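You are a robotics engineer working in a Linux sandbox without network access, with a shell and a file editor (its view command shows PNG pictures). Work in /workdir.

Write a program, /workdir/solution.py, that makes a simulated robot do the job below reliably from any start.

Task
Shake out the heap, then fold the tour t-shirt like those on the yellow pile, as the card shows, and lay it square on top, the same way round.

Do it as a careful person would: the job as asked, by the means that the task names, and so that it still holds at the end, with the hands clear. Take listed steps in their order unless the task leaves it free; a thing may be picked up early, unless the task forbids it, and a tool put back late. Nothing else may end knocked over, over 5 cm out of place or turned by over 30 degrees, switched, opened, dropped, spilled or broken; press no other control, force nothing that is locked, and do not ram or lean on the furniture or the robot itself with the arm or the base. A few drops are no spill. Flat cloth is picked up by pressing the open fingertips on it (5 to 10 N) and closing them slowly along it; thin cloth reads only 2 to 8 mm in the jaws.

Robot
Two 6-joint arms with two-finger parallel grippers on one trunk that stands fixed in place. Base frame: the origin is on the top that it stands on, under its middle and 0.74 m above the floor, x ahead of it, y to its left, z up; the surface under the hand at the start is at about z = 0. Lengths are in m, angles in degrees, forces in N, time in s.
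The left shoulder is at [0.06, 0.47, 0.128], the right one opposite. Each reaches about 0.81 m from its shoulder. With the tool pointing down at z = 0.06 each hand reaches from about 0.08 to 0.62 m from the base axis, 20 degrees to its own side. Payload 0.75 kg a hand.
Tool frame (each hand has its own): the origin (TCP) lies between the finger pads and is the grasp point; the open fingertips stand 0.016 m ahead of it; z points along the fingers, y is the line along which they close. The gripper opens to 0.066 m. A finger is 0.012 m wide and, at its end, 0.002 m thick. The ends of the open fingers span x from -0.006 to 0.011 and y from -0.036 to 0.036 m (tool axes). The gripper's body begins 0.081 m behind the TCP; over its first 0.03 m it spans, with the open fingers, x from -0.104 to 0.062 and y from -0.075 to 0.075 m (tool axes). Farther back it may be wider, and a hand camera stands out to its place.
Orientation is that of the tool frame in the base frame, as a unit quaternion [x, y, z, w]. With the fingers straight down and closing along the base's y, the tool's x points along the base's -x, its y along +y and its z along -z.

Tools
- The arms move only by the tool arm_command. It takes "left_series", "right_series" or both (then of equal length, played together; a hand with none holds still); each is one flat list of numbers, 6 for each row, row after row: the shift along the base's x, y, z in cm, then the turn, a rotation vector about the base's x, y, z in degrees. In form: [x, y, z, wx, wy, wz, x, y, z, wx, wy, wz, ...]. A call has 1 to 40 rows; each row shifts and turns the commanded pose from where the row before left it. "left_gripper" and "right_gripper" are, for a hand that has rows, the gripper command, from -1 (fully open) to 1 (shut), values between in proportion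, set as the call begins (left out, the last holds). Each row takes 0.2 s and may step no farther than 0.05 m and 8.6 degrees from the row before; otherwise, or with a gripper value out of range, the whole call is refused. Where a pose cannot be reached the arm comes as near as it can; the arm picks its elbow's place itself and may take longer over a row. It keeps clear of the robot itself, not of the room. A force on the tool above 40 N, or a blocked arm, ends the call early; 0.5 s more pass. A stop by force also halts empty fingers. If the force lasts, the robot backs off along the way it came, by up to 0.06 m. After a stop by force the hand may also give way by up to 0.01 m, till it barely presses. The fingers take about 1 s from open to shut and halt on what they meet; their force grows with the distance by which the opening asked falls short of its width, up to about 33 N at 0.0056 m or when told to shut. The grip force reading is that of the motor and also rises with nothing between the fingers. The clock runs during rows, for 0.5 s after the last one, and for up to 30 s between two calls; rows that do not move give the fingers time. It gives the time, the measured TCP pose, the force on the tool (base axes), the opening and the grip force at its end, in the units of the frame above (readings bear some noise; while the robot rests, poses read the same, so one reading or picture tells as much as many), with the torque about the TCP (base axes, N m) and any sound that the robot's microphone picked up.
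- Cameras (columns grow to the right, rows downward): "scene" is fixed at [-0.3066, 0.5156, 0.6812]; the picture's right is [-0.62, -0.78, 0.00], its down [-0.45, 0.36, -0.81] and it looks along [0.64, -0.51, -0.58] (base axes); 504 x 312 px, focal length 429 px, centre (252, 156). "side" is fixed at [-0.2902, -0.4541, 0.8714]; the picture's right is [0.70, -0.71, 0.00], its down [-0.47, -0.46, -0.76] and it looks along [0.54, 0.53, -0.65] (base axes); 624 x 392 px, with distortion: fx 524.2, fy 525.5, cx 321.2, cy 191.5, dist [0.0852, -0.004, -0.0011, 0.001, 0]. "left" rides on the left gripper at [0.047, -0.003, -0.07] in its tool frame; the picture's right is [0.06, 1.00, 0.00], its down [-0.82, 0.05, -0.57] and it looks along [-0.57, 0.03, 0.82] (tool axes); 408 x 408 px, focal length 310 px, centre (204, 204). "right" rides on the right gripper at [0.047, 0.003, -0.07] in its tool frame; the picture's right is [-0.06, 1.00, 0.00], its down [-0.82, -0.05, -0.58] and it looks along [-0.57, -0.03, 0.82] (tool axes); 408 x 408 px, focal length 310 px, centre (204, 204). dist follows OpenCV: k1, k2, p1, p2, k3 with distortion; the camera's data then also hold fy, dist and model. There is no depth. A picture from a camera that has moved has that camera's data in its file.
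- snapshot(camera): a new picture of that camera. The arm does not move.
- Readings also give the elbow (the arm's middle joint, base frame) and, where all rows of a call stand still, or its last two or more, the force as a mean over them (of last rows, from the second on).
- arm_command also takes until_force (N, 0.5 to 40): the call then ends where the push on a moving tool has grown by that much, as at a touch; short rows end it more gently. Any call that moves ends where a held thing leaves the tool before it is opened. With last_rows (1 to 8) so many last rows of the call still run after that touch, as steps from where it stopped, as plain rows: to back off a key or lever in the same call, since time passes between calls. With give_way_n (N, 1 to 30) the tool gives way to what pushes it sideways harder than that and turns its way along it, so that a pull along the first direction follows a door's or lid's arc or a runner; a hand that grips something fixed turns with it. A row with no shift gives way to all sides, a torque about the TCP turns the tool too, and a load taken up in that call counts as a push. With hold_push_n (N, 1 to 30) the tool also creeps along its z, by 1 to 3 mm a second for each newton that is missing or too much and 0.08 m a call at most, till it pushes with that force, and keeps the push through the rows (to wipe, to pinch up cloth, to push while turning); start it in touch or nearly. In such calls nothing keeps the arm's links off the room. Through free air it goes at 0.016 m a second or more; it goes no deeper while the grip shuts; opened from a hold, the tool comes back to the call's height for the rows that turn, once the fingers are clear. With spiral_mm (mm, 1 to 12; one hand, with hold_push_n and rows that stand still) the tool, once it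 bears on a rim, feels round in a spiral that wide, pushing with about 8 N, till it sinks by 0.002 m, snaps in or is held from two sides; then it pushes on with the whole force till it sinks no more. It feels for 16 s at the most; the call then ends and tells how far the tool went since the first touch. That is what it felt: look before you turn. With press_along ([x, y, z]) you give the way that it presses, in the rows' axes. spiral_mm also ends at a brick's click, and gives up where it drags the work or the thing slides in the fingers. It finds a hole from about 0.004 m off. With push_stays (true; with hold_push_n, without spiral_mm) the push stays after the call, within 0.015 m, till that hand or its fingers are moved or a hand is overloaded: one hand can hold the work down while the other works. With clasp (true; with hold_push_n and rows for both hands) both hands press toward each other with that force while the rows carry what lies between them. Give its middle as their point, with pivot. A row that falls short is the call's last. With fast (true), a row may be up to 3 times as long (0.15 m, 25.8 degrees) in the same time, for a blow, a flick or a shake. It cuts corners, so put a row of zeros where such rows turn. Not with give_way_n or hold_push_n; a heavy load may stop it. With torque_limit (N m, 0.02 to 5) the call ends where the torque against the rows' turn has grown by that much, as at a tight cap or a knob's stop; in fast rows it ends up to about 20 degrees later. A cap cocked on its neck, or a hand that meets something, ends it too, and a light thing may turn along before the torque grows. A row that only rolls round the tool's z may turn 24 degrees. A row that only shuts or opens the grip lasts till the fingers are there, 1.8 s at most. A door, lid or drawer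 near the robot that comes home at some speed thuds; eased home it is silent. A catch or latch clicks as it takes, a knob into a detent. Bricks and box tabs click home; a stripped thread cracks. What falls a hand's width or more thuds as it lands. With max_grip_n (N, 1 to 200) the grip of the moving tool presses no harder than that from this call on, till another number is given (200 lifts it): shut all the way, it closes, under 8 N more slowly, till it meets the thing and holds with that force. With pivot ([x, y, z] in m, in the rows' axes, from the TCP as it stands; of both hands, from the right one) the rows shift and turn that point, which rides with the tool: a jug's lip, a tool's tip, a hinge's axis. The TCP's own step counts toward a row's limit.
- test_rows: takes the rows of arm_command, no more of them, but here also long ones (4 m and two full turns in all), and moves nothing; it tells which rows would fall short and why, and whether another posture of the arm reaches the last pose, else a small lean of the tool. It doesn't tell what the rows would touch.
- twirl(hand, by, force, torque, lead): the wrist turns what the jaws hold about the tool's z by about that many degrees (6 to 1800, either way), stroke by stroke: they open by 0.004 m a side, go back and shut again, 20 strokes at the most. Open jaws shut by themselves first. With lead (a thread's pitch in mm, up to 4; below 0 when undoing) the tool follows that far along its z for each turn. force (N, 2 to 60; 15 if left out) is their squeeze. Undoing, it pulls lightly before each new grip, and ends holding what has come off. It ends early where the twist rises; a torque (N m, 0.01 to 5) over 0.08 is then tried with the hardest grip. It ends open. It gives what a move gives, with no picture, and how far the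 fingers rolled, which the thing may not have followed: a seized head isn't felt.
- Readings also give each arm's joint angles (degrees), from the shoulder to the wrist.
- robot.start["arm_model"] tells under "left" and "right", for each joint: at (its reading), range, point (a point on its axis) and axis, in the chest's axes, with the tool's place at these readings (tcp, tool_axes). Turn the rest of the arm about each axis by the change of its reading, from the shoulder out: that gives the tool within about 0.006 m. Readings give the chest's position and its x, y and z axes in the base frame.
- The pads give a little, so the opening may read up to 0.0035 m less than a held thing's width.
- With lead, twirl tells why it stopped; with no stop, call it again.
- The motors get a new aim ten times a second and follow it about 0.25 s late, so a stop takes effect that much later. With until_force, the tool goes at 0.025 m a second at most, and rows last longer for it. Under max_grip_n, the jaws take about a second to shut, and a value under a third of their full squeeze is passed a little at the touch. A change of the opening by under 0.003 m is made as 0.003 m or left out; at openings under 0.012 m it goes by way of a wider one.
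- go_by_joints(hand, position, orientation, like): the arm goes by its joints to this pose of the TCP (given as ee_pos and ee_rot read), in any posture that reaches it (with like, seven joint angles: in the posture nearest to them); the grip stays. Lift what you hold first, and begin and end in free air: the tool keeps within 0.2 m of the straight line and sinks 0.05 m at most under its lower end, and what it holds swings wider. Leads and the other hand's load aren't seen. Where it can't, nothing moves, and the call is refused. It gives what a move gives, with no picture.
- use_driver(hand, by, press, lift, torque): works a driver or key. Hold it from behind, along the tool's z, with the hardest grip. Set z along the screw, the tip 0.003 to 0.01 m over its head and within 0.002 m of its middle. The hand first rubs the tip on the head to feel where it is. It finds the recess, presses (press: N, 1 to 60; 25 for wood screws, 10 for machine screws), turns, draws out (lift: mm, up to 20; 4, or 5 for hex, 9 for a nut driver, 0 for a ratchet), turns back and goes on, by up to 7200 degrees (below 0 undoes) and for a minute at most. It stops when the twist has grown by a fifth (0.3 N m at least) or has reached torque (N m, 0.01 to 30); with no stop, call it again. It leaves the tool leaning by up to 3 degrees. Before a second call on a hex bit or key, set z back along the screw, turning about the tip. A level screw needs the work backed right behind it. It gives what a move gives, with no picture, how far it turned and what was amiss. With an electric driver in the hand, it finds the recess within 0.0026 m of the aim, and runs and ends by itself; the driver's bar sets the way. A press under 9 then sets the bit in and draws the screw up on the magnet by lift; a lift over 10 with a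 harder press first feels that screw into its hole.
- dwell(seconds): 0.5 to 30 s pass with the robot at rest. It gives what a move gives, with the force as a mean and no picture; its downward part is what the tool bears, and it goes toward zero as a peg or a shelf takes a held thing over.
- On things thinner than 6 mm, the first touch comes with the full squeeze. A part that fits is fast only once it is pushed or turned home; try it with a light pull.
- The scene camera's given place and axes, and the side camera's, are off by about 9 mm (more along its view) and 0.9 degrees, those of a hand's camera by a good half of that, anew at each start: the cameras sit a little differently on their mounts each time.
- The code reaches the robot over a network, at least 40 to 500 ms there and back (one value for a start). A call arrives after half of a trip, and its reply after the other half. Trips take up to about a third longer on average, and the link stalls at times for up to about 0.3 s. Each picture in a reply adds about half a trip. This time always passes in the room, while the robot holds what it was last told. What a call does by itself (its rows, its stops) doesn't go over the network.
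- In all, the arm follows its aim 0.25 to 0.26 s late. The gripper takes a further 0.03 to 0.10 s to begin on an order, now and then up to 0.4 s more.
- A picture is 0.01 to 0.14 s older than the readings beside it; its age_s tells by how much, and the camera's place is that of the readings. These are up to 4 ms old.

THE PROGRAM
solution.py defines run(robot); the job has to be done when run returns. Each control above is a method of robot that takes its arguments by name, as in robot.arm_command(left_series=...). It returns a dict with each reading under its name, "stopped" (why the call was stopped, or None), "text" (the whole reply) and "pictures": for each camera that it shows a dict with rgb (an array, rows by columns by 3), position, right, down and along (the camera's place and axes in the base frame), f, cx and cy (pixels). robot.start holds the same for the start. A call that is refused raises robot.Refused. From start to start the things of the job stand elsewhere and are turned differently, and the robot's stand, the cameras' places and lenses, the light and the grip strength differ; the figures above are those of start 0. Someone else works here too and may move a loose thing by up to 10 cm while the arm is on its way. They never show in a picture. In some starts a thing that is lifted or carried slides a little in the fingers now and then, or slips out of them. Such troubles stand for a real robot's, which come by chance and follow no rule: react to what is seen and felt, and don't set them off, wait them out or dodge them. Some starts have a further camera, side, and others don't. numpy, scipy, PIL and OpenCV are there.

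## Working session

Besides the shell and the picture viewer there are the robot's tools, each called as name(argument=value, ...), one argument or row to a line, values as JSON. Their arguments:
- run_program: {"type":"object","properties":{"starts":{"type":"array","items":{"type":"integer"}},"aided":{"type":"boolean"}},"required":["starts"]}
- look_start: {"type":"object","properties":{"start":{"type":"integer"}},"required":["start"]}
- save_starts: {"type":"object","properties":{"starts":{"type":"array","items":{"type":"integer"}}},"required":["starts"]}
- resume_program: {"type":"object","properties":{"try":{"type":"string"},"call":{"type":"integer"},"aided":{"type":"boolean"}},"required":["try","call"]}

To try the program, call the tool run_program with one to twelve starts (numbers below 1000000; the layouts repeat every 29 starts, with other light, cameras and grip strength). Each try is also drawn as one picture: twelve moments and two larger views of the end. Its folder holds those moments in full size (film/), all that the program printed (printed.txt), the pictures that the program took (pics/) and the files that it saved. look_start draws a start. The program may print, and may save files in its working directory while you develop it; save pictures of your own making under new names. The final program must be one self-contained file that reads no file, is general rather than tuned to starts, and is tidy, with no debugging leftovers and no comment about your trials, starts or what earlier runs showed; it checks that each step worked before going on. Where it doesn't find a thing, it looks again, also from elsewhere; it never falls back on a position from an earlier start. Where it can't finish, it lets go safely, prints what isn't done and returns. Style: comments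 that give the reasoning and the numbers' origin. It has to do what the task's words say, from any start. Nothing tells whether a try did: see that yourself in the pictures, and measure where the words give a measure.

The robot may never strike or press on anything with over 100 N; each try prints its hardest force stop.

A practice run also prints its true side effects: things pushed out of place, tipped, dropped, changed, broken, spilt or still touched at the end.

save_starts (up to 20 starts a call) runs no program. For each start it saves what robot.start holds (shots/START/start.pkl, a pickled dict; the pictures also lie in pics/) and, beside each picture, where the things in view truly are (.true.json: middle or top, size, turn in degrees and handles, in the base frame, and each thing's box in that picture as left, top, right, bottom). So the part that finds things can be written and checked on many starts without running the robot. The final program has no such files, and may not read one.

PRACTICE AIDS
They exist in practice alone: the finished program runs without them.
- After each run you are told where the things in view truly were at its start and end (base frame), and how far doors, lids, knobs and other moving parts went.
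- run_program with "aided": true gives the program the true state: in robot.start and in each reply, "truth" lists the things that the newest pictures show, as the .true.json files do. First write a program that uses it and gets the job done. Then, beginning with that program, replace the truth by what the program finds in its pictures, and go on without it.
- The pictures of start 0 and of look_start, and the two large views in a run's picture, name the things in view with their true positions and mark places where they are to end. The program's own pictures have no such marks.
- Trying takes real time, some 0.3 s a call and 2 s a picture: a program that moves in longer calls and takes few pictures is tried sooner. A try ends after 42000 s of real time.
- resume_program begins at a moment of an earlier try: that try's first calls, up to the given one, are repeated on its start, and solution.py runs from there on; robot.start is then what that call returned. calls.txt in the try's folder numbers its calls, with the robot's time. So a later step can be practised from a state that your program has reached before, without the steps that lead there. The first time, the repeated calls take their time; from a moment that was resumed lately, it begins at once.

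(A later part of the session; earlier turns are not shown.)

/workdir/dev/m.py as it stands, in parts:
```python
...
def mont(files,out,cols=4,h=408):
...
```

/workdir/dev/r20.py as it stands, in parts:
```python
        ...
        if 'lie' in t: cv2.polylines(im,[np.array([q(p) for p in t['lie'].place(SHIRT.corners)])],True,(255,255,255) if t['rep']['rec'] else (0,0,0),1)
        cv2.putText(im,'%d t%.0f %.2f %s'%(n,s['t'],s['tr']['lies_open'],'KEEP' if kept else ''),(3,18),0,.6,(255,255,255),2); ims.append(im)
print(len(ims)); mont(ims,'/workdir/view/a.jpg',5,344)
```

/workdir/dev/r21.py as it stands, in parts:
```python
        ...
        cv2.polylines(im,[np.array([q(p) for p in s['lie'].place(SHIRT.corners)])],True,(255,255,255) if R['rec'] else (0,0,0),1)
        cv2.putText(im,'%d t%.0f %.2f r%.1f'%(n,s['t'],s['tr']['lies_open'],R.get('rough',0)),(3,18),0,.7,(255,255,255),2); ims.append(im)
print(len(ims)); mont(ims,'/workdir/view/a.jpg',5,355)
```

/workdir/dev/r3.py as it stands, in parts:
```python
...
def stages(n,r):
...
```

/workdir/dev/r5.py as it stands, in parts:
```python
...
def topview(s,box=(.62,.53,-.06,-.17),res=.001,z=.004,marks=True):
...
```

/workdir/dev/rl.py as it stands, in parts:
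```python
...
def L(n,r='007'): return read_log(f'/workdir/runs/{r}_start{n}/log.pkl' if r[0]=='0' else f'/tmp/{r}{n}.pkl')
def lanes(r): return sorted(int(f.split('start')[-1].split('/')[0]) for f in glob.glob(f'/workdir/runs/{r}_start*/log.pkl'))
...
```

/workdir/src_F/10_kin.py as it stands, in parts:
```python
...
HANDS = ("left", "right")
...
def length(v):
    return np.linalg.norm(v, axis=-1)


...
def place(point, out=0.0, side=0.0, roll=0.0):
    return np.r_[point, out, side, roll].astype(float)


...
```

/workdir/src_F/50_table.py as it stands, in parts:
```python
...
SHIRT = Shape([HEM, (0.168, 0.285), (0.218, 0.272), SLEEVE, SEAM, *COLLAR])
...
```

View /workdir/view/a.jpg

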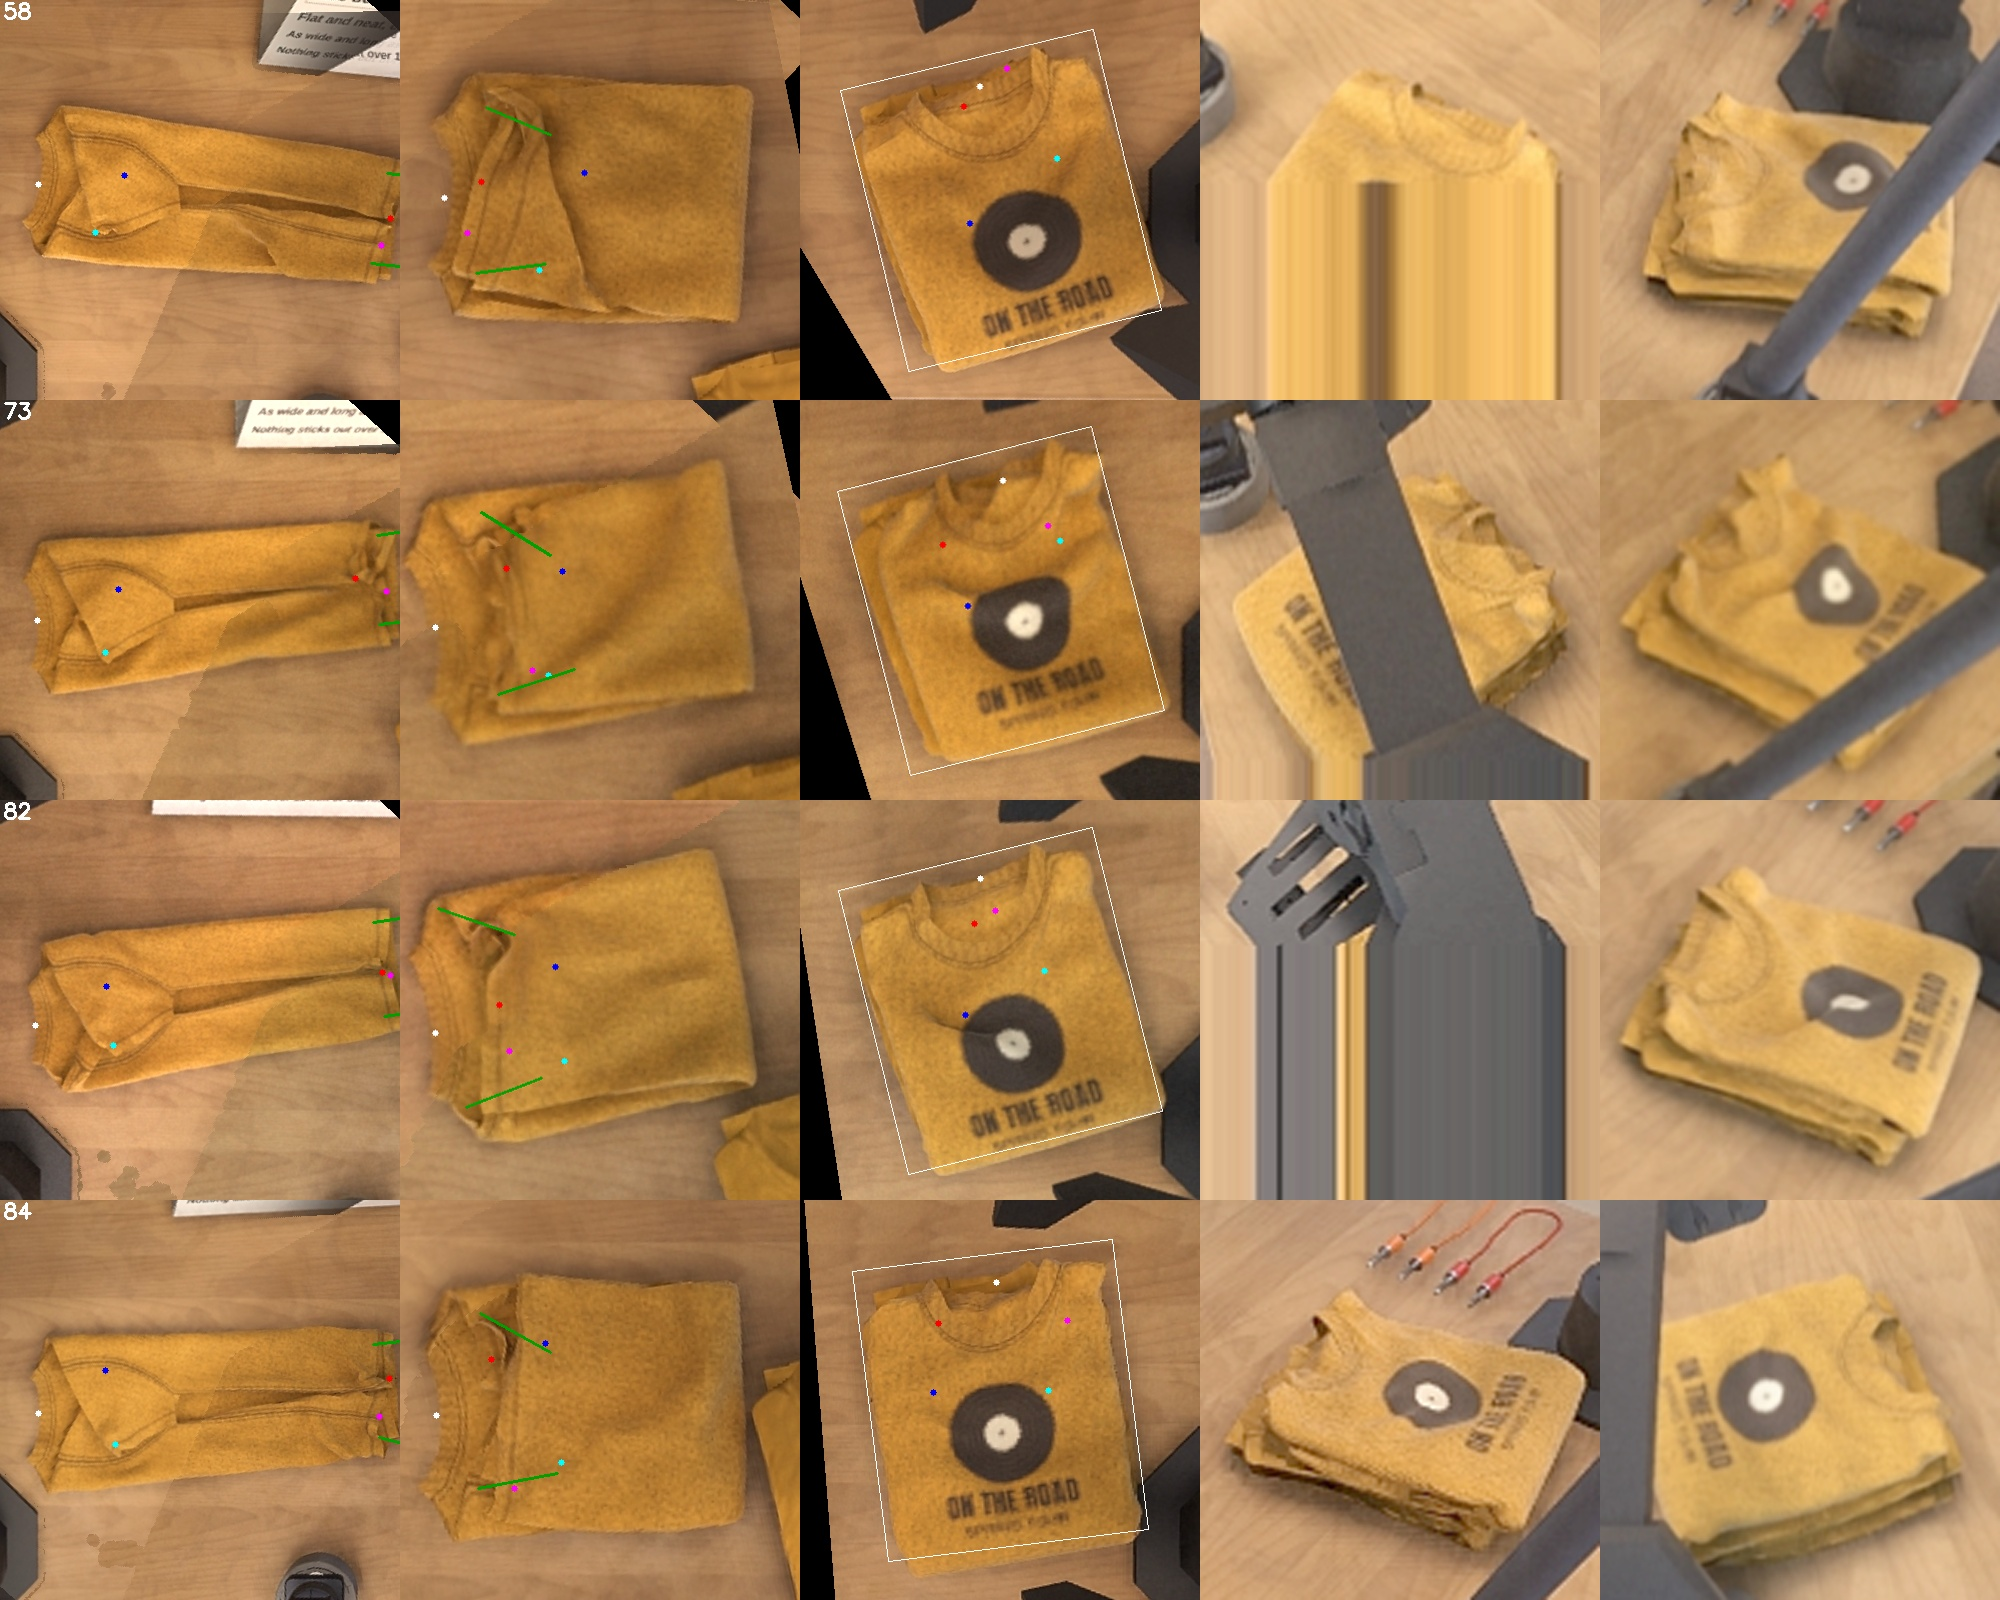

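```bash
cd /workdir/dev; cat r3.py | head -40; cat > r35.py <<'EOF'
# r35.py round : which true corner each pinch took
from r5 import *
r=sys.argv[1]; NM=['H1','H2','S2','S1','N']
for n in eval(sys.argv[2]) if len(sys.argv)>2 else lanes(r):
    G=L(n,r); o=[]; tr=None; 
    for k,t,w,a,rep in G:
        if k!='note': continue
        if a[0]=='look' and rep.get('truth') and 'own_corners' in rep['truth']:
            tr=rep['truth']
            if a[1] in('spread','keep'): o.append('%s%.2f'%(a[1][0],tr['lies_open']))
            if a[1] not in('spread','keep','trail'): break
        if a[0]=='spots' and tr:
            C=np.array(tr['own_corners']+[tr['neck']])[:,:2]
            for h,s in rep['spots'].items():
                d=length(C-s['inner']); o.append('%s:%s(%d)'%(h[0],NM[d.argmin()],d.min()*1e3))
        if a[0]=='say' and a[1]!='nr': o.append(str(a[1]))
    print(n,*o)
EOF
python3 r35.py 022
```

```text
# r3.py round "[starts]" : fold stages with lies and spots
from rl import *
def tipsof(sp):
    if 'xy' in sp: d=toward(sp['closing'])*sp['opening']/2; return sp['xy']-d,sp['xy']+d
    if 'tips' in sp: return sp['tips']
    return sp['inner'],sp['inner']+toward(sp['outward'])*sp['opening']
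def stages(n,r):
    G=L(n,r); C=Calibration(['left','right','scene','side']); out=[]; P=[]; sp=None
    for k,t,w,a,rep in G:
        if k=='note' and a[0]=='cal': C.errors=rep['errors']; wood=rep['wood']
        if k=='arm_command': P=[]
        if k=='snapshot': P.append(C.correct(Picture(a['camera'],rep['pictures'][a['camera']])))
        if k=='note' and a[0]=='look': out.append(dict(stage=a[1],t=t,P=list(P),tr=rep.get('truth'),wood=wood))
        if k=='note' and a[0] in('spread','lie') and out: out[-1]['lie']=Lie(*rep['lie']); out[-1]['rep']=rep
        if k=='note' and a[0]=='spots' and out: out[-1].setdefault('spots',rep['spots']); sp=rep['spots']
        if k=='note' and a[0]=='pinch' and out and 'spots' in out[-1] and out[-1]['spots'] is sp and 'xy' not in list(sp.values())[0]:
            for h in sp:
                p=rep['pose'][h]; R=axes_of(h,p); c=p[:3]+R@[.002,0,TIP]; sp[h]['tips']=[(c+k*R[:,1]*sp[h]['opening']/2)[:2] for k in(-1,1)]
    return out
def draw(n,s,z=.005,k=1):
    T=Top([(p,yellowness(p.rgb)-s['wood'][p.name]) for p in s['P'] if p.name in HANDS],z); im=cv2.resize(T.rgb[...,::-1].clip(0,255).astype(np.uint8),None,fx=k,fy=k,interpolation=cv2.INTER_CUBIC); q=lambda p:tuple(((map_cell(p)+.5)*k-.5).round().astype(int).tolist())
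    if 'lie' in s: cv2.line(im,q(s['lie'].place((-.1,0))),q(s['lie'].place((.1,0))),(255,255,255)); cv2.line(im,q(s['lie'].origin),q(s['lie'].place((0,.472 if s['stage']!='hem' else -.23))),(255,255,255))
    for sp in s.get('spots',{}).values(): a,b=tipsof(sp); cv2.line(im,q(a),q(b),(0,200,0),2)
    if s['tr'] and 'own_corners' in s['tr']:
        for i,c in enumerate(s['tr']['own_corners']+[s['tr']['neck']]): cv2.circle(im,q(c),2,[(0,0,255),(255,0,255),(255,0,0),(255,255,0),(255,255,255)][i],-1)
    im=(im[70*k:400*k,90*k:470*k] if s['stage']!='end' else im[220*k:430*k,350*k:592*k]).copy(); cv2.putText(im,'%d %s t%.0f'%(n,s['stage'],s['t']),(3,14),0,.5,(255,255,255),1); return im
if __name__=='__main__':
    rows=[]
    for n in eval(sys.argv[2]):
        S=stages(n,sys.argv[1]); i=[j for j,s in enumerate(S) if s['stage']!='spread']
        if i: rows.append([draw(n,s,.045 if s['stage']=='end' else .005) for s in S[i[0]-1:][:6]])
    k=max(map(len,rows)); mont([i for r in rows for i in (r+[r[0]*0]*k)[:k]],'/workdir/view/a.jpg',k,min(330,int(2000/k*330/380)))
58 s0.17 l:N(4) 278 l:S1(17) 524 r:H2(23) ENDS k0.57 s192 l:S2(22) s0.77 side l:S2(14) r:H2(14) s0.96 side l:S1(23) r:H1(29) s0.94 l:S2(3) r:H2(6)
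59 s0.17 l:H2(16) 230 l:N(54) 488 r:H2(6) ENDS k0.47 s78 l:S2(28) 480 l:S1(22) 480 l:S2(12) 479 r:S1(49) ENDS k0.62 s190 l:S1(11) s0.72 sleeve l:S2(29) 490 r:S1(15) ENDS k0.63 s247 l:H1(32) s0.89 sleeve l:S2(19) 527 r:H1(30) ENDS k0.59 s208 l:S1(22) s0.86 side l:S1(7) r:H1(18) s0.88 side l:S1(6) r:H1(22) s0.89 side l:S1(11) r:H1(12) s0.91 side l:S1(13) r:H1(14) END wall
60 s0.17 l:H2(38) 235 l:N(37) s0.24 l:H1(4) 165 l:S2(38) 435 l:N(57) 473 l:H2(29) 500 r:S1(25) ENDS k0.58 s-168 l:S2(7) 486 r:S1(24) ENDS k0.62 s-239 l:H2(9) 504 r:S1(24) ENDS k0.53 s-132 l:S2(22) 489 r:S1(25) ENDS k0.63 s241 l:H1(26) s0.82 sleeve l:S2(18) 519 r:H1(29) ENDS k0.61 s219 l:S1(28) s0.77 side l:S1(21) r:H1(9) s0.93 l:S2(24) r:H2(29)
61 s0.17 l:H1(40) 249 l:S1(19) 528 r:H2(24) ENDS k0.59 s211 l:S2(19) s0.82 side l:S2(12) r:H2(23) s0.89 side l:S2(20) r:H2(18) s0.91 side l:S2(22) r:H2(18) s0.93 side l:S2(23) r:H2(14) s0.92 side l:S2(23) r:H2(13) s0.95 side l:S2(22) r:H2(6) s0.95 side l:S1(17) r:H1(10) s0.89 side l:S1(22) r:H1(14) s0.92 sleeve l:S1(23) 510 r:H2(14) ENDS k0.67 s194 l:S2(4) s0.91 side l:S1(21) r:H1(23) s0.91 side l:S1(24) r:H1(20) s0.92 side l:S1(20) r:H1(17) s0.95 side l:S2(14) r:H2(15) s0.90 side l:S2(21) r:H2(18) END wall
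62 s0.17 l:H2(8) 223 l:H2(37) 489 r:S2(17) ENDS k0.61 s-134 l:S1(12) 476 r:H2(25) ENDS k0.58 s213 l:S2(13) s0.71 sleeve l:S2(16) 500 r:H1(23) ENDS k0.58 s176 l:S1(11) s0.80 sleeve l:S1(7) 491 r:H2(22) ENDS k0.66 s208 l:S2(11) s0.83 side l:S1(38) r:H1(22) s0.85 side l:S2(3) r:H2(12) s0.80 side l:S1(15) r:H1(1) s0.94 l:S2(21) r:H2(11)
64 s0.17 l:H2(38) 252 l:S1(17) 486 l:H2(25) 513 r:S1(23) ENDS k0.57 s-168 l:S2(8) 484 r:S1(21) ENDS k0.65 s-265 l:H2(14) 490 r:S1(21) ENDS k0.56 s-116 l:S2(16) 509 r:S1(25) ENDS k0.62 s227 l:H1(17) s0.75 sleeve l:S2(8) 480 r:S1(25) ENDS k0.63 s-224 l:H2(8) 492 r:S1(22) ENDS k0.50 s41 l:H1(23) 488 r:N(30) ENDS k0.49 s-57 l:H2(28) 466 l:N(17) 463 l:H2(14) 466 r:N(45) END wall
67 s0.17 l:H2(20) 247 l:H1(20) 519 r:S2(16) ENDS k0.55 s-124 l:S1(5) 468 r:S2(17) ENDS k0.61 s-224 l:H1(19) 499 r:S2(12) ENDS k0.52 s-79 l:S1(10) 482 r:S2(14) ENDS k0.66 s-251 l:H1(24) 421 l:N(35) 461 l:H1(12) 441 r:S2(30) ENDS k0.55 s120 l:N(24) s0.61 sleeve l:N(12) 472 r:H2(1) ENDS k0.54 s142 l:H1(11) s0.71 tip l:N(35) END wall
73 s0.17 l:H2(17) 235 l:N(5) 520 r:H1(19) ENDS k0.54 s184 l:S1(7) s0.83 side l:S1(5) r:H1(4) s0.92 side l:S1(12) r:H1(21) s0.92 side l:S1(10) r:H1(19) s0.94 l:S2(1) r:H2(27)
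77 s0.17 l:H2(14) 234 l:H1(24) 519 r:S2(25) ENDS k0.59 s-159 l:S1(9) 461 r:S2(24) ENDS k0.69 s257 l:H2(21) s0.90 sleeve l:S1(21) 473 r:S2(23) ENDS k0.35 s0 l:H2(89) 377 l:N(65) 437 l:H2(24) 441 r:S2(20) ENDS k0.51 s-97 l:H1(44) 515 r:S2(30) ENDS k0.65 s-189 l:S1(21) s0.65 sleeve l:S2(23) 461 r:H1(1) ENDS k0.55 s136 l:S1(25) END wall
82 s0.17 l:H2(24) 252 l:H1(22) 535 r:S2(26) ENDS k0.53 s-138 l:S1(6) 458 r:S2(36) ENDS k0.66 s-238 l:H1(30) 475 r:N(50) ENDS k0.39 s-67 l:S1(27) 501 r:H2(28) ENDS k0.57 s186 l:S2(31) s0.79 side l:S1(12) r:H1(31) s0.95 l:S2(18) r:H2(29)
84 s0.17 l:H1(40) 253 l:S1(21) 525 r:H2(22) ENDS k0.56 s199 l:S2(23) s0.76 sleeve l:S2(19) 515 r:H1(21) ENDS k0.61 s182 l:S1(13) s0.84 side l:S1(1) r:H1(17) s0.88 side l:S1(8) r:H1(20) s0.88 side l:S1(8) r:H1(29) s0.94 l:S2(15) r:H2(16)
85 s0.17 l:H2(26) 235 l:H1(34) 511 r:S2(17) ENDS k0.54 s-110 l:S1(5) 497 r:H2(26) ENDS k0.52 s-57 l:H1(17) 530 r:S2(31) ENDS k0.58 s-134 l:S1(5) 503 r:H2(13) ENDS k0.64 s225 l:H2(8) s0.78 sleeve l:S1(9) 478 r:H2(22) ENDS k0.66 s210 l:S2(21) s0.86 side l:S2(23) r:H2(33) s0.89 side l:S1(16) r:H1(27) s0.93 side l:S1(25) r:H1(28) s0.97 side l:S1(22) r:H1(26) s0.98 l:S2(14) r:H2(19)
```

```bash
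cd /workdir/dev; cat > r36.py <<'EOF'
# r36.py "[(round,start),..]" minopen cols : looks after side lays, with fit, spots
from r5 import *
ims=[]; mo=float(sys.argv[2]); c=int(sys.argv[3])
for r,n in eval(sys.argv[1]):
    for s in stages(n,r):
        if s['stage']!='spread' or s['tr']['lies_open']<mo or 'rep' not in s: continue
        im,q=topview(s,(.60,.53,-.04,-.15),res=.0017)
        cv2.polylines(im,[np.array([q(p) for p in s['lie'].place(SHIRT.corners)])],True,(255,255,255),1)
        cv2.putText(im,'%d t%.0f %.2f r%.1f'%(n,s['t'],s['tr']['lies_open'],min(s['rep'].get('rough',9),9)),(3,18),0,.6,(255,255,255),2); ims.append(im)
print(len(ims)); mont(ims,'/workdir/view/a.jpg',c,376)
EOF
python3 r36.py "[('022',61),('022',85)]" .7 5
```

```text
20
```

View /workdir/view/a.jpg

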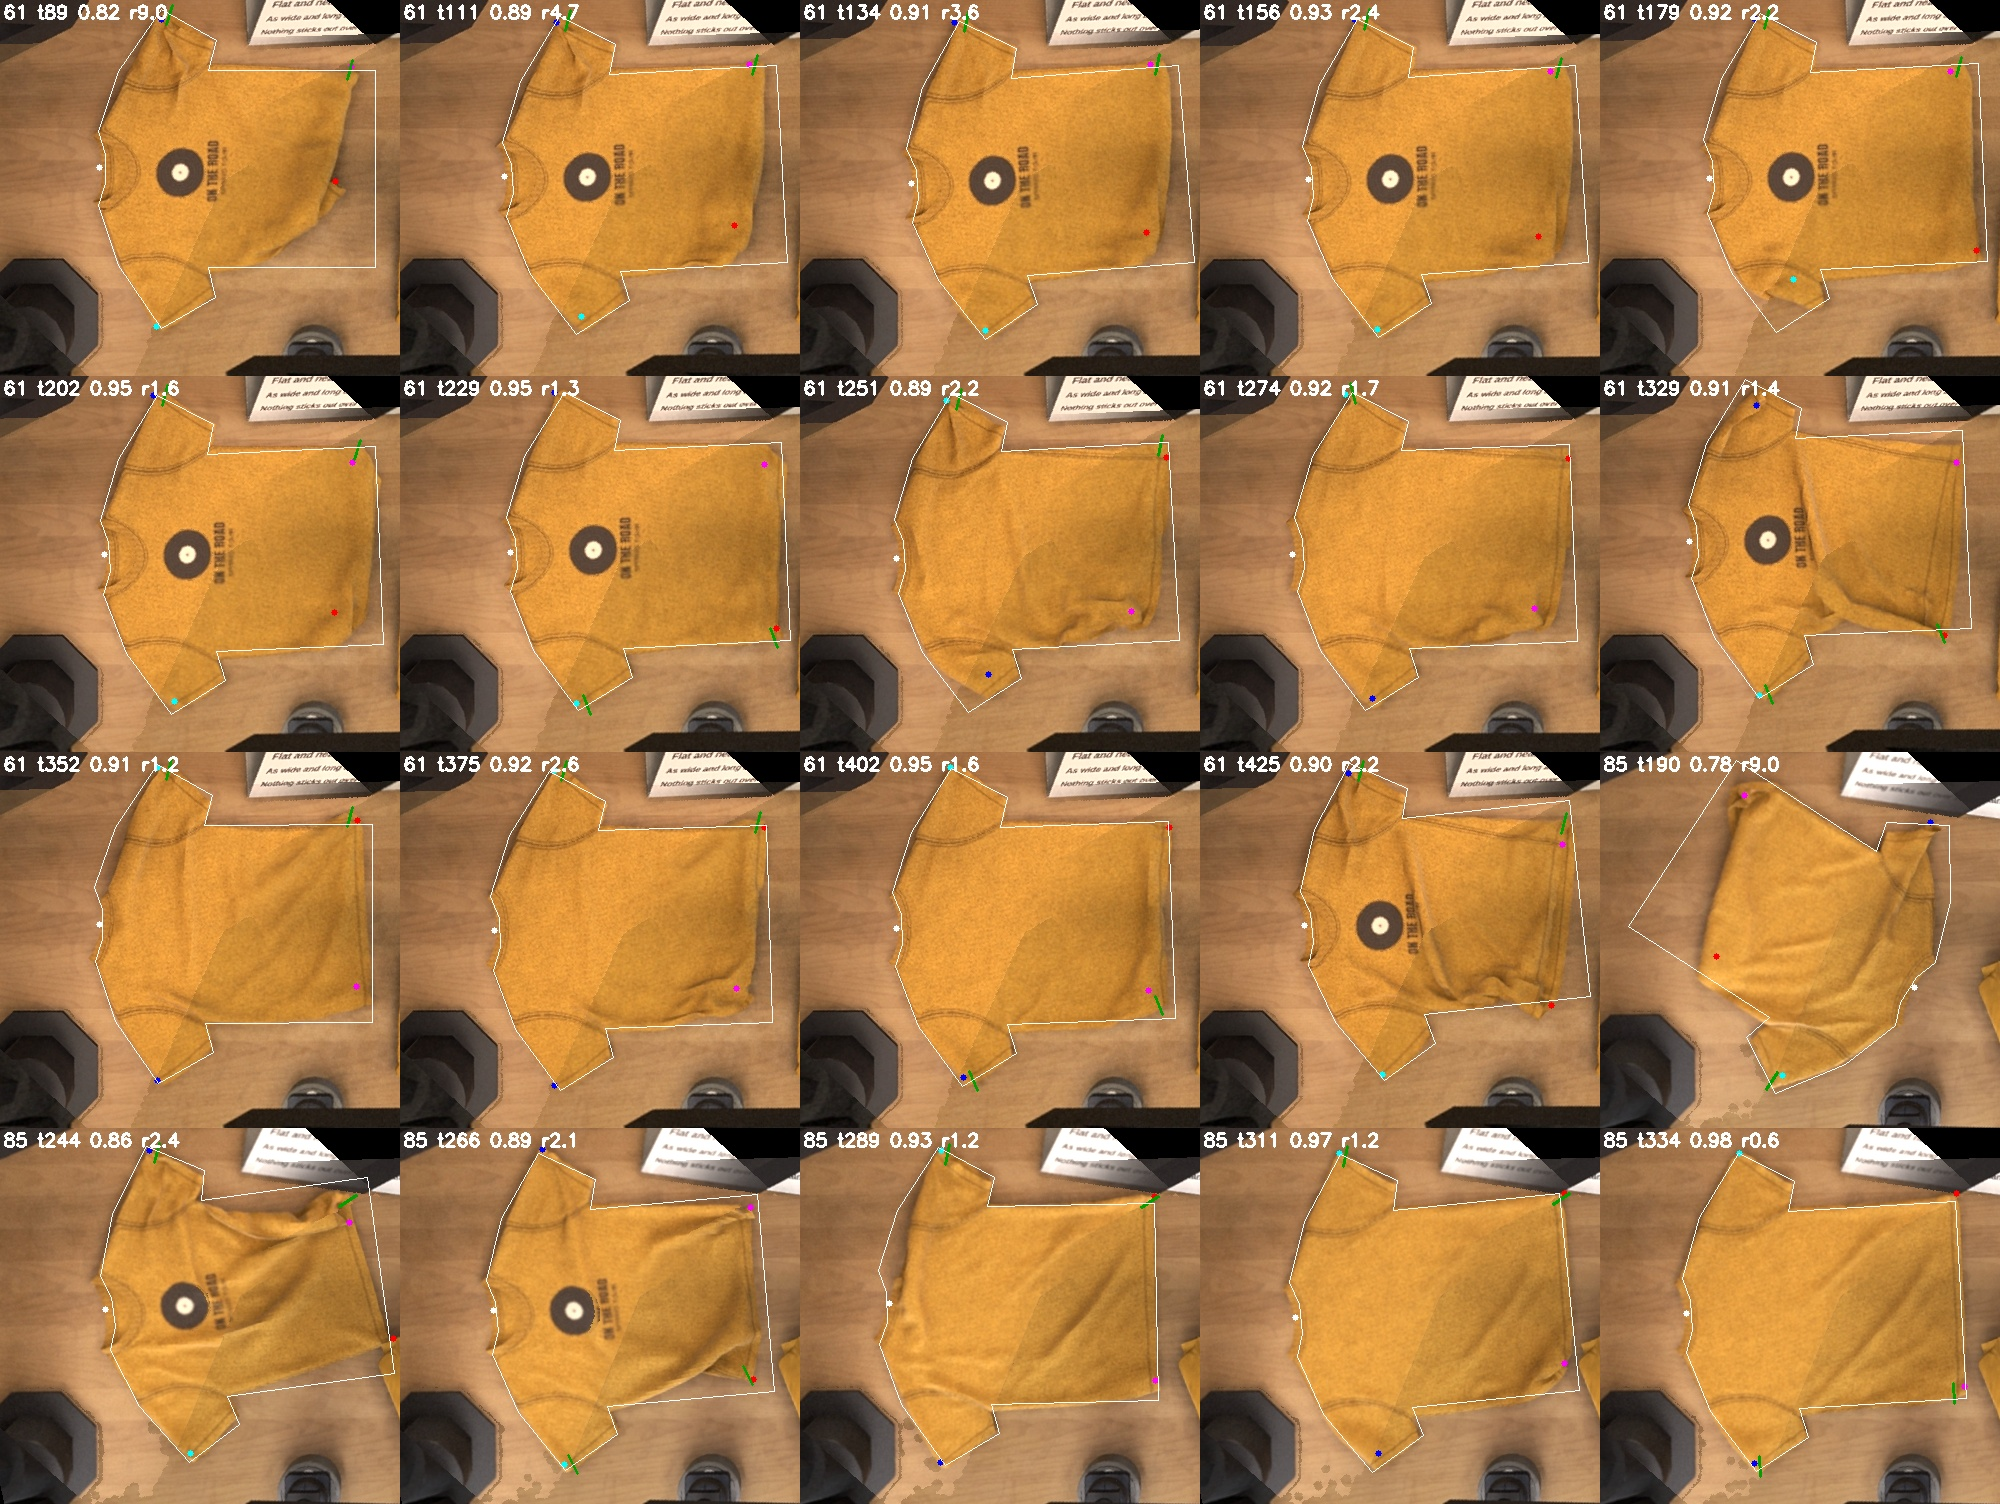

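```bash
cd /workdir/dev; python3 r35.py 021; python3 r35.py 011; cat > r37.py <<'EOF'
# r37.py "[rounds]" kind : diagonal lay (keep look) and the look after it, by which corners were held
from r5 import *
NM=['H','H','S','S','N']; ims=[]
for r in eval(sys.argv[1]):
  for n in lanes(r):
    S=stages(n,r); G=L(n,r); rel={}; last=None
    for k,t,w,a,rep in G:
        if k=='note' and a[0]=='release': last=rep
        if k=='note' and a[0]=='look' and a[1]=='keep': rel[t]=last
    for i,s in enumerate(S):
        if s['stage']!='keep' or not s['tr']: continue
        C=np.array(s['tr']['own_corners']+[s['tr']['neck']])[:,:2]; kind=''
        for h in HANDS: d=length(C-rel[s['t']]['pose'][h][:2]); kind+=NM[d.argmin()] if d.min()<.06 else '?'
        if kind not in sys.argv[2].split(','): continue
        nx=S[i+1] if i+1<len(S) else None
        if len(sys.argv)>3 and not(nx and nx['stage']=='spread'): continue
        for x in (s,nx)[:2 if len(sys.argv)>3 else 1]:
            im,q=topview(x,(.60,.53,-.04,-.15),res=.0022)
            if 'lie' in x: cv2.polylines(im,[np.array([q(p) for p in x['lie'].place(SHIRT.corners)])],True,(255,255,255),1)
            cv2.putText(im,'%d t%.0f %.2f %s'%(n,x['t'],x['tr']['lies_open'],kind),(3,18),0,.6,(255,255,255),2); ims.append(im)
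print(len(ims)); mont(ims[:36],'/workdir/view/a.jpg',6,290)
EOF
python3 r37.py "['022']" SH 1
```

```text
29 s0.17 l:N(24) 227 l:H1(28) 529 r:S2(23) ENDS570 k0.61 l:S1(13) ENDS542 s0.54 tip l:N(98) 449 l:N(18) 491 r:H1(36) ENDS570 k0.61 s0.61 tip l:H2(31) 488 r:S1(23) ENDS570 k0.53 l:S2(20) ENDS542 s0.50 tip l:N(105) 379 l:S1(25) 447 l:H1(95) 444 r:S1(37) ENDS570 k0.53 s0.53 sleeve l:S1(13) 483 l:H2(88) 461 l:S1(37) 424 r:H2(47) END wall
34 s0.17 l:H2(38) 242 l:S1(19) 509 r:H2(27) ENDS570 k0.61 l:S2(26) s0.84 side l:S2(10) r:H2(15) s0.92 side l:S1(21) r:H1(26) s0.95 l:S2(9) r:H2(18)
36 s0.17 l:H2(28) 264 l:S2(20) 494 r:H1(19) ENDS570 k0.67 l:S1(15) s0.86 side l:S1(11) r:H1(9) s0.87 side l:S1(13) r:H1(17) s0.89 side l:S1(16) r:H1(20) s0.86 side l:S1(17) r:H1(23) s0.90 side l:S1(21) r:H1(21) s0.90 side l:S1(21) r:H1(20) s0.95 l:S2(20) r:H2(8)
39 s0.17 l:H2(23) 261 l:S2(25) 514 r:H1(25) ENDS570 k0.60 l:S1(24) s0.90 side l:S1(11) r:H1(10) s0.95 l:S2(31) r:H2(30)
41 s0.17 l:H2(22)
42 s0.17 l:H2(27) 246 l:H1(37) 499 r:N(16) ENDS570 k0.46 s0.46 tip l:H2(25) 514 r:S1(23) ENDS570 k0.57 l:S2(3) ENDS542 s0.57 sleeve l:H1(32) 461 l:S2(11) 512 r:H1(22) ENDS570 k0.55 l:S1(21) s0.91 side l:S1(15) r:H1(17) s0.91 side l:S1(21) r:H1(18) s0.91 side l:S2(11) r:H2(21) s0.97 side l:S1(21) r:H1(44) s0.94 side l:S1(16) r:H1(8) s0.96 l:S2(13) r:H2(20)
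43 s0.17 l:S1(22) 211 l:H1(47) 518 r:S2(32) ENDS570 k0.54 l:S1(17) ENDS542 s0.54 sleeve l:H1(32) 473 l:S2(24) 487 r:S1(18) ENDS570 k0.61 l:H1(24) s0.67 tip l:S2(52) 456 l:H1(39) 503 r:N(89) ENDS570 k0.52 s0.52 tip l:H2(13) 465 l:S1(26) 489 r:H2(10) ENDS570 k0.53 l:S2(14) s0.71 sleeve l:S2(17) END wall
45 s0.17 l:H2(26) 265 l:S2(21) 518 r:H1(19) ENDS570 k0.62 l:S1(14) s0.88 side l:S1(14) r:H1(14) s0.89 side l:S1(11) r:H1(20) s0.97 l:S2(25) r:H2(27)
46 s0.17 l:H2(29) 226 l:S1(19) 507 r:H2(24) ENDS570 k0.49 s0.49 tip l:S2(24) 462 l:H1(24) 420 l:S2(22) s0.32 l:H2(57) 193 l:H1(20) 455 l:N(28) 465 l:H2(29) 423 r:S1(45) ENDS570 k0.57 l:S2(30) ENDS542 s0.60 sleeve l:H1(42) 474 l:S2(26) 489 r:H1(31) ENDS570 END wall
49 s0.17 l:N(15) 213 l:H1(35) 501 r:N(63) ENDS570 k0.56 l:S1(20) ENDS542 s0.33 tip l:N(136) s0.34 l:S1(70) s0.34 l:S1(101) s0.34 l:N(33) pile1 s0.22 l:N(21) pile1 s0.22 l:H2(28) 270 l:S1(29) 489 r:H2(24) ENDS570 k0.71 l:S2(19) s0.92 side l:S2(18) r:H2(15) s0.93 side l:S2(20) r:H2(15) s0.94 side l:S1(20) r:H1(15) s0.92 END tmax
54 s0.17 l:N(29) 211 l:H1(28) 505 r:N(50) ENDS570 k0.60 l:S1(17) ENDS542 s0.65 l:S2(14) r:H2(40) s0.90 side l:S1(16) r:H1(24) s0.86 side l:S1(27) r:H1(21) s0.89 side l:S1(25) r:H1(20) s0.92 side l:S1(27) r:H1(16) s0.93 l:S2(14) r:H2(19)
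57 s0.17 l:N(16) 222 l:H1(25) 526 r:S2(20) ENDS570 k0.59 l:S1(11) ENDS542 s0.62 tip l:H2(138) 450 l:N(25) 478 l:H1(18) 520 r:S2(20) ENDS570 k0.52 l:H2(7) ENDS542 s0.53 tip l:H1(54) 458 l:S2(20) 502 r:H1(20) ENDS570 k0.62 l:S1(12) s0.84 side l:S1(22) r:H1(14) s0.90 side l:S1(21) r:H1(12) s0.94 side l:S1(22) r:H1(22) s0.97 l:S2(19) r:H2(23) s0.99 l:S2(19) r:H2(27) pile1 s0.80 END tmax
0 s0.17 l:N(18) 197 l:H1(29) 509 r:S2(48) k0.57 s0.57 sleeve l:S2(21) 461 l:S1(24) 480 l:S2(16) 515 r:H1(18) k0.62 s0.63 sleeve l:S1(21) 487 r:S2(21) k0.63 s0.63 tip l:S2(16) 506 r:H1(21) k0.53 s0.53 tip l:H1(20) 496 r:N(25) k0.31 s0.31 tip l:S2(16) 521 r:H1(18) END wall
1 s0.17 l:H2(15) 238 l:N(15) 477 l:S1(4) 500 r:H2(24) k0.63 l:S2(29) s0.87 side l:S1(32) r:H1(29) s0.94 l:S2(7) r:H2(18)
2 s0.17 l:H2(19) 222 l:S2(15) 459 l:H1(24) 494 r:S2(31) k0.59 s0.59 sleeve l:S1(11) 477 l:S2(21) 508 r:H1(29) k0.62 l:S1(7) s0.91 side l:S1(7) r:H1(15) s0.91 side l:S2(26) r:H2(28) s0.92 side l:S1(17) r:H1(19) s0.98 l:S2(24) r:H2(28)
3 s0.17 l:H1(38) 254 l:S1(18) 505 r:H2(26) k0.56 l:S2(20) s0.63 sleeve l:S1(22) 500 r:H2(45) k0.62 l:S2(18) s0.95 side l:S1(12) r:H1(23) s0.90 side l:S1(6) r:H1(17) s0.96 side l:S1(9) r:H1(23) s0.96 side l:S2(24) r:H2(13) s0.89 sleeve l:S2(27) 485 l:S1(21) 488 r:H2(21) k0.55 l:S2(19) END wall
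4 s0.17 l:H2(26) 246 l:H1(29) 519 r:S2(30) k0.56 s0.56 tip l:S2(20) 532 r:H1(27) k0.61 l:S1(11) s0.90 side l:S1(18) r:H1(20) s0.95 l:S2(19) r:H2(20)
6 s0.17 l:H2(42) 251 l:S1(24) 451 l:S2(12) 435 l:S1(16) 500 r:H2(23) k0.67 l:S2(22) s0.85 side l:S2(18) r:H2(15) s0.88 side l:S1(23) r:H1(24) s0.91 l:S2(23) r:H2(22)
8 s0.17 l:N(14) 221 l:H1(30) 515 r:S2(19) k0.58 s0.58 sleeve l:S1(15) s0.58 tip l:S2(26) 488 r:H1(46) k0.57 l:S1(18) s0.83 side l:S1(25) r:H1(1) s0.95 l:S2(23) r:H2(22)
11 s0.17 l:N(8) 266 l:S1(22) 511 r:H2(27) k0.65 l:S2(20) s0.85 side l:S1(16) r:H1(23) s0.87 side l:S1(16) r:H1(20) s0.92 l:S2(19) r:H2(43)
18 s0.17 l:H2(25) 233 l:N(36) 449 l:H2(19) 497 r:S1(71) k0.54 s0.54 sleeve l:S2(20) 491 r:S1(27) k0.63 s0.63 tip l:S1(19) 481 l:H2(20) 470 l:N(75) 480 r:H2(22) k0.52 s0.52 tip l:H2(25) 463 l:N(39) 451 l:H2(32) 494 r:N(33) k0.55 s0.54 END tmax
21 s0.17 l:N(19) 230 l:H1(32) 528 r:S2(23) k0.45 s0.45 tip l:S2(42) 504 r:H1(16) k0.55 l:S1(10) s0.85 side l:S1(18) r:H1(12) s0.95 l:S2(17) r:H2(16)
23 s0.17 l:N(10) 221 l:H1(32) 504 r:S2(18) k0.67 s0.67 sleeve l:S2(21) 531 r:H1(28) k0.60 l:S1(26) s0.94 l:S2(25) r:H2(28)
28 s0.17 l:S1(16) 225 l:H1(24) 551 r:S2(19) k0.54 s0.54 tip l:N(35) 488 r:H1(17) k0.37 s0.37 tip l:H1(19) 511 r:S2(17) k0.58 s0.58 tip l:S2(46) 477 l:H1(8) 464 l:N(24) 457 r:H1(27) k0.44 s0.44 tip l:H1(87) 452 l:N(25) 466 l:H2(91) 451 r:N(22) k0.43 s0.43 END tmax
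28
```

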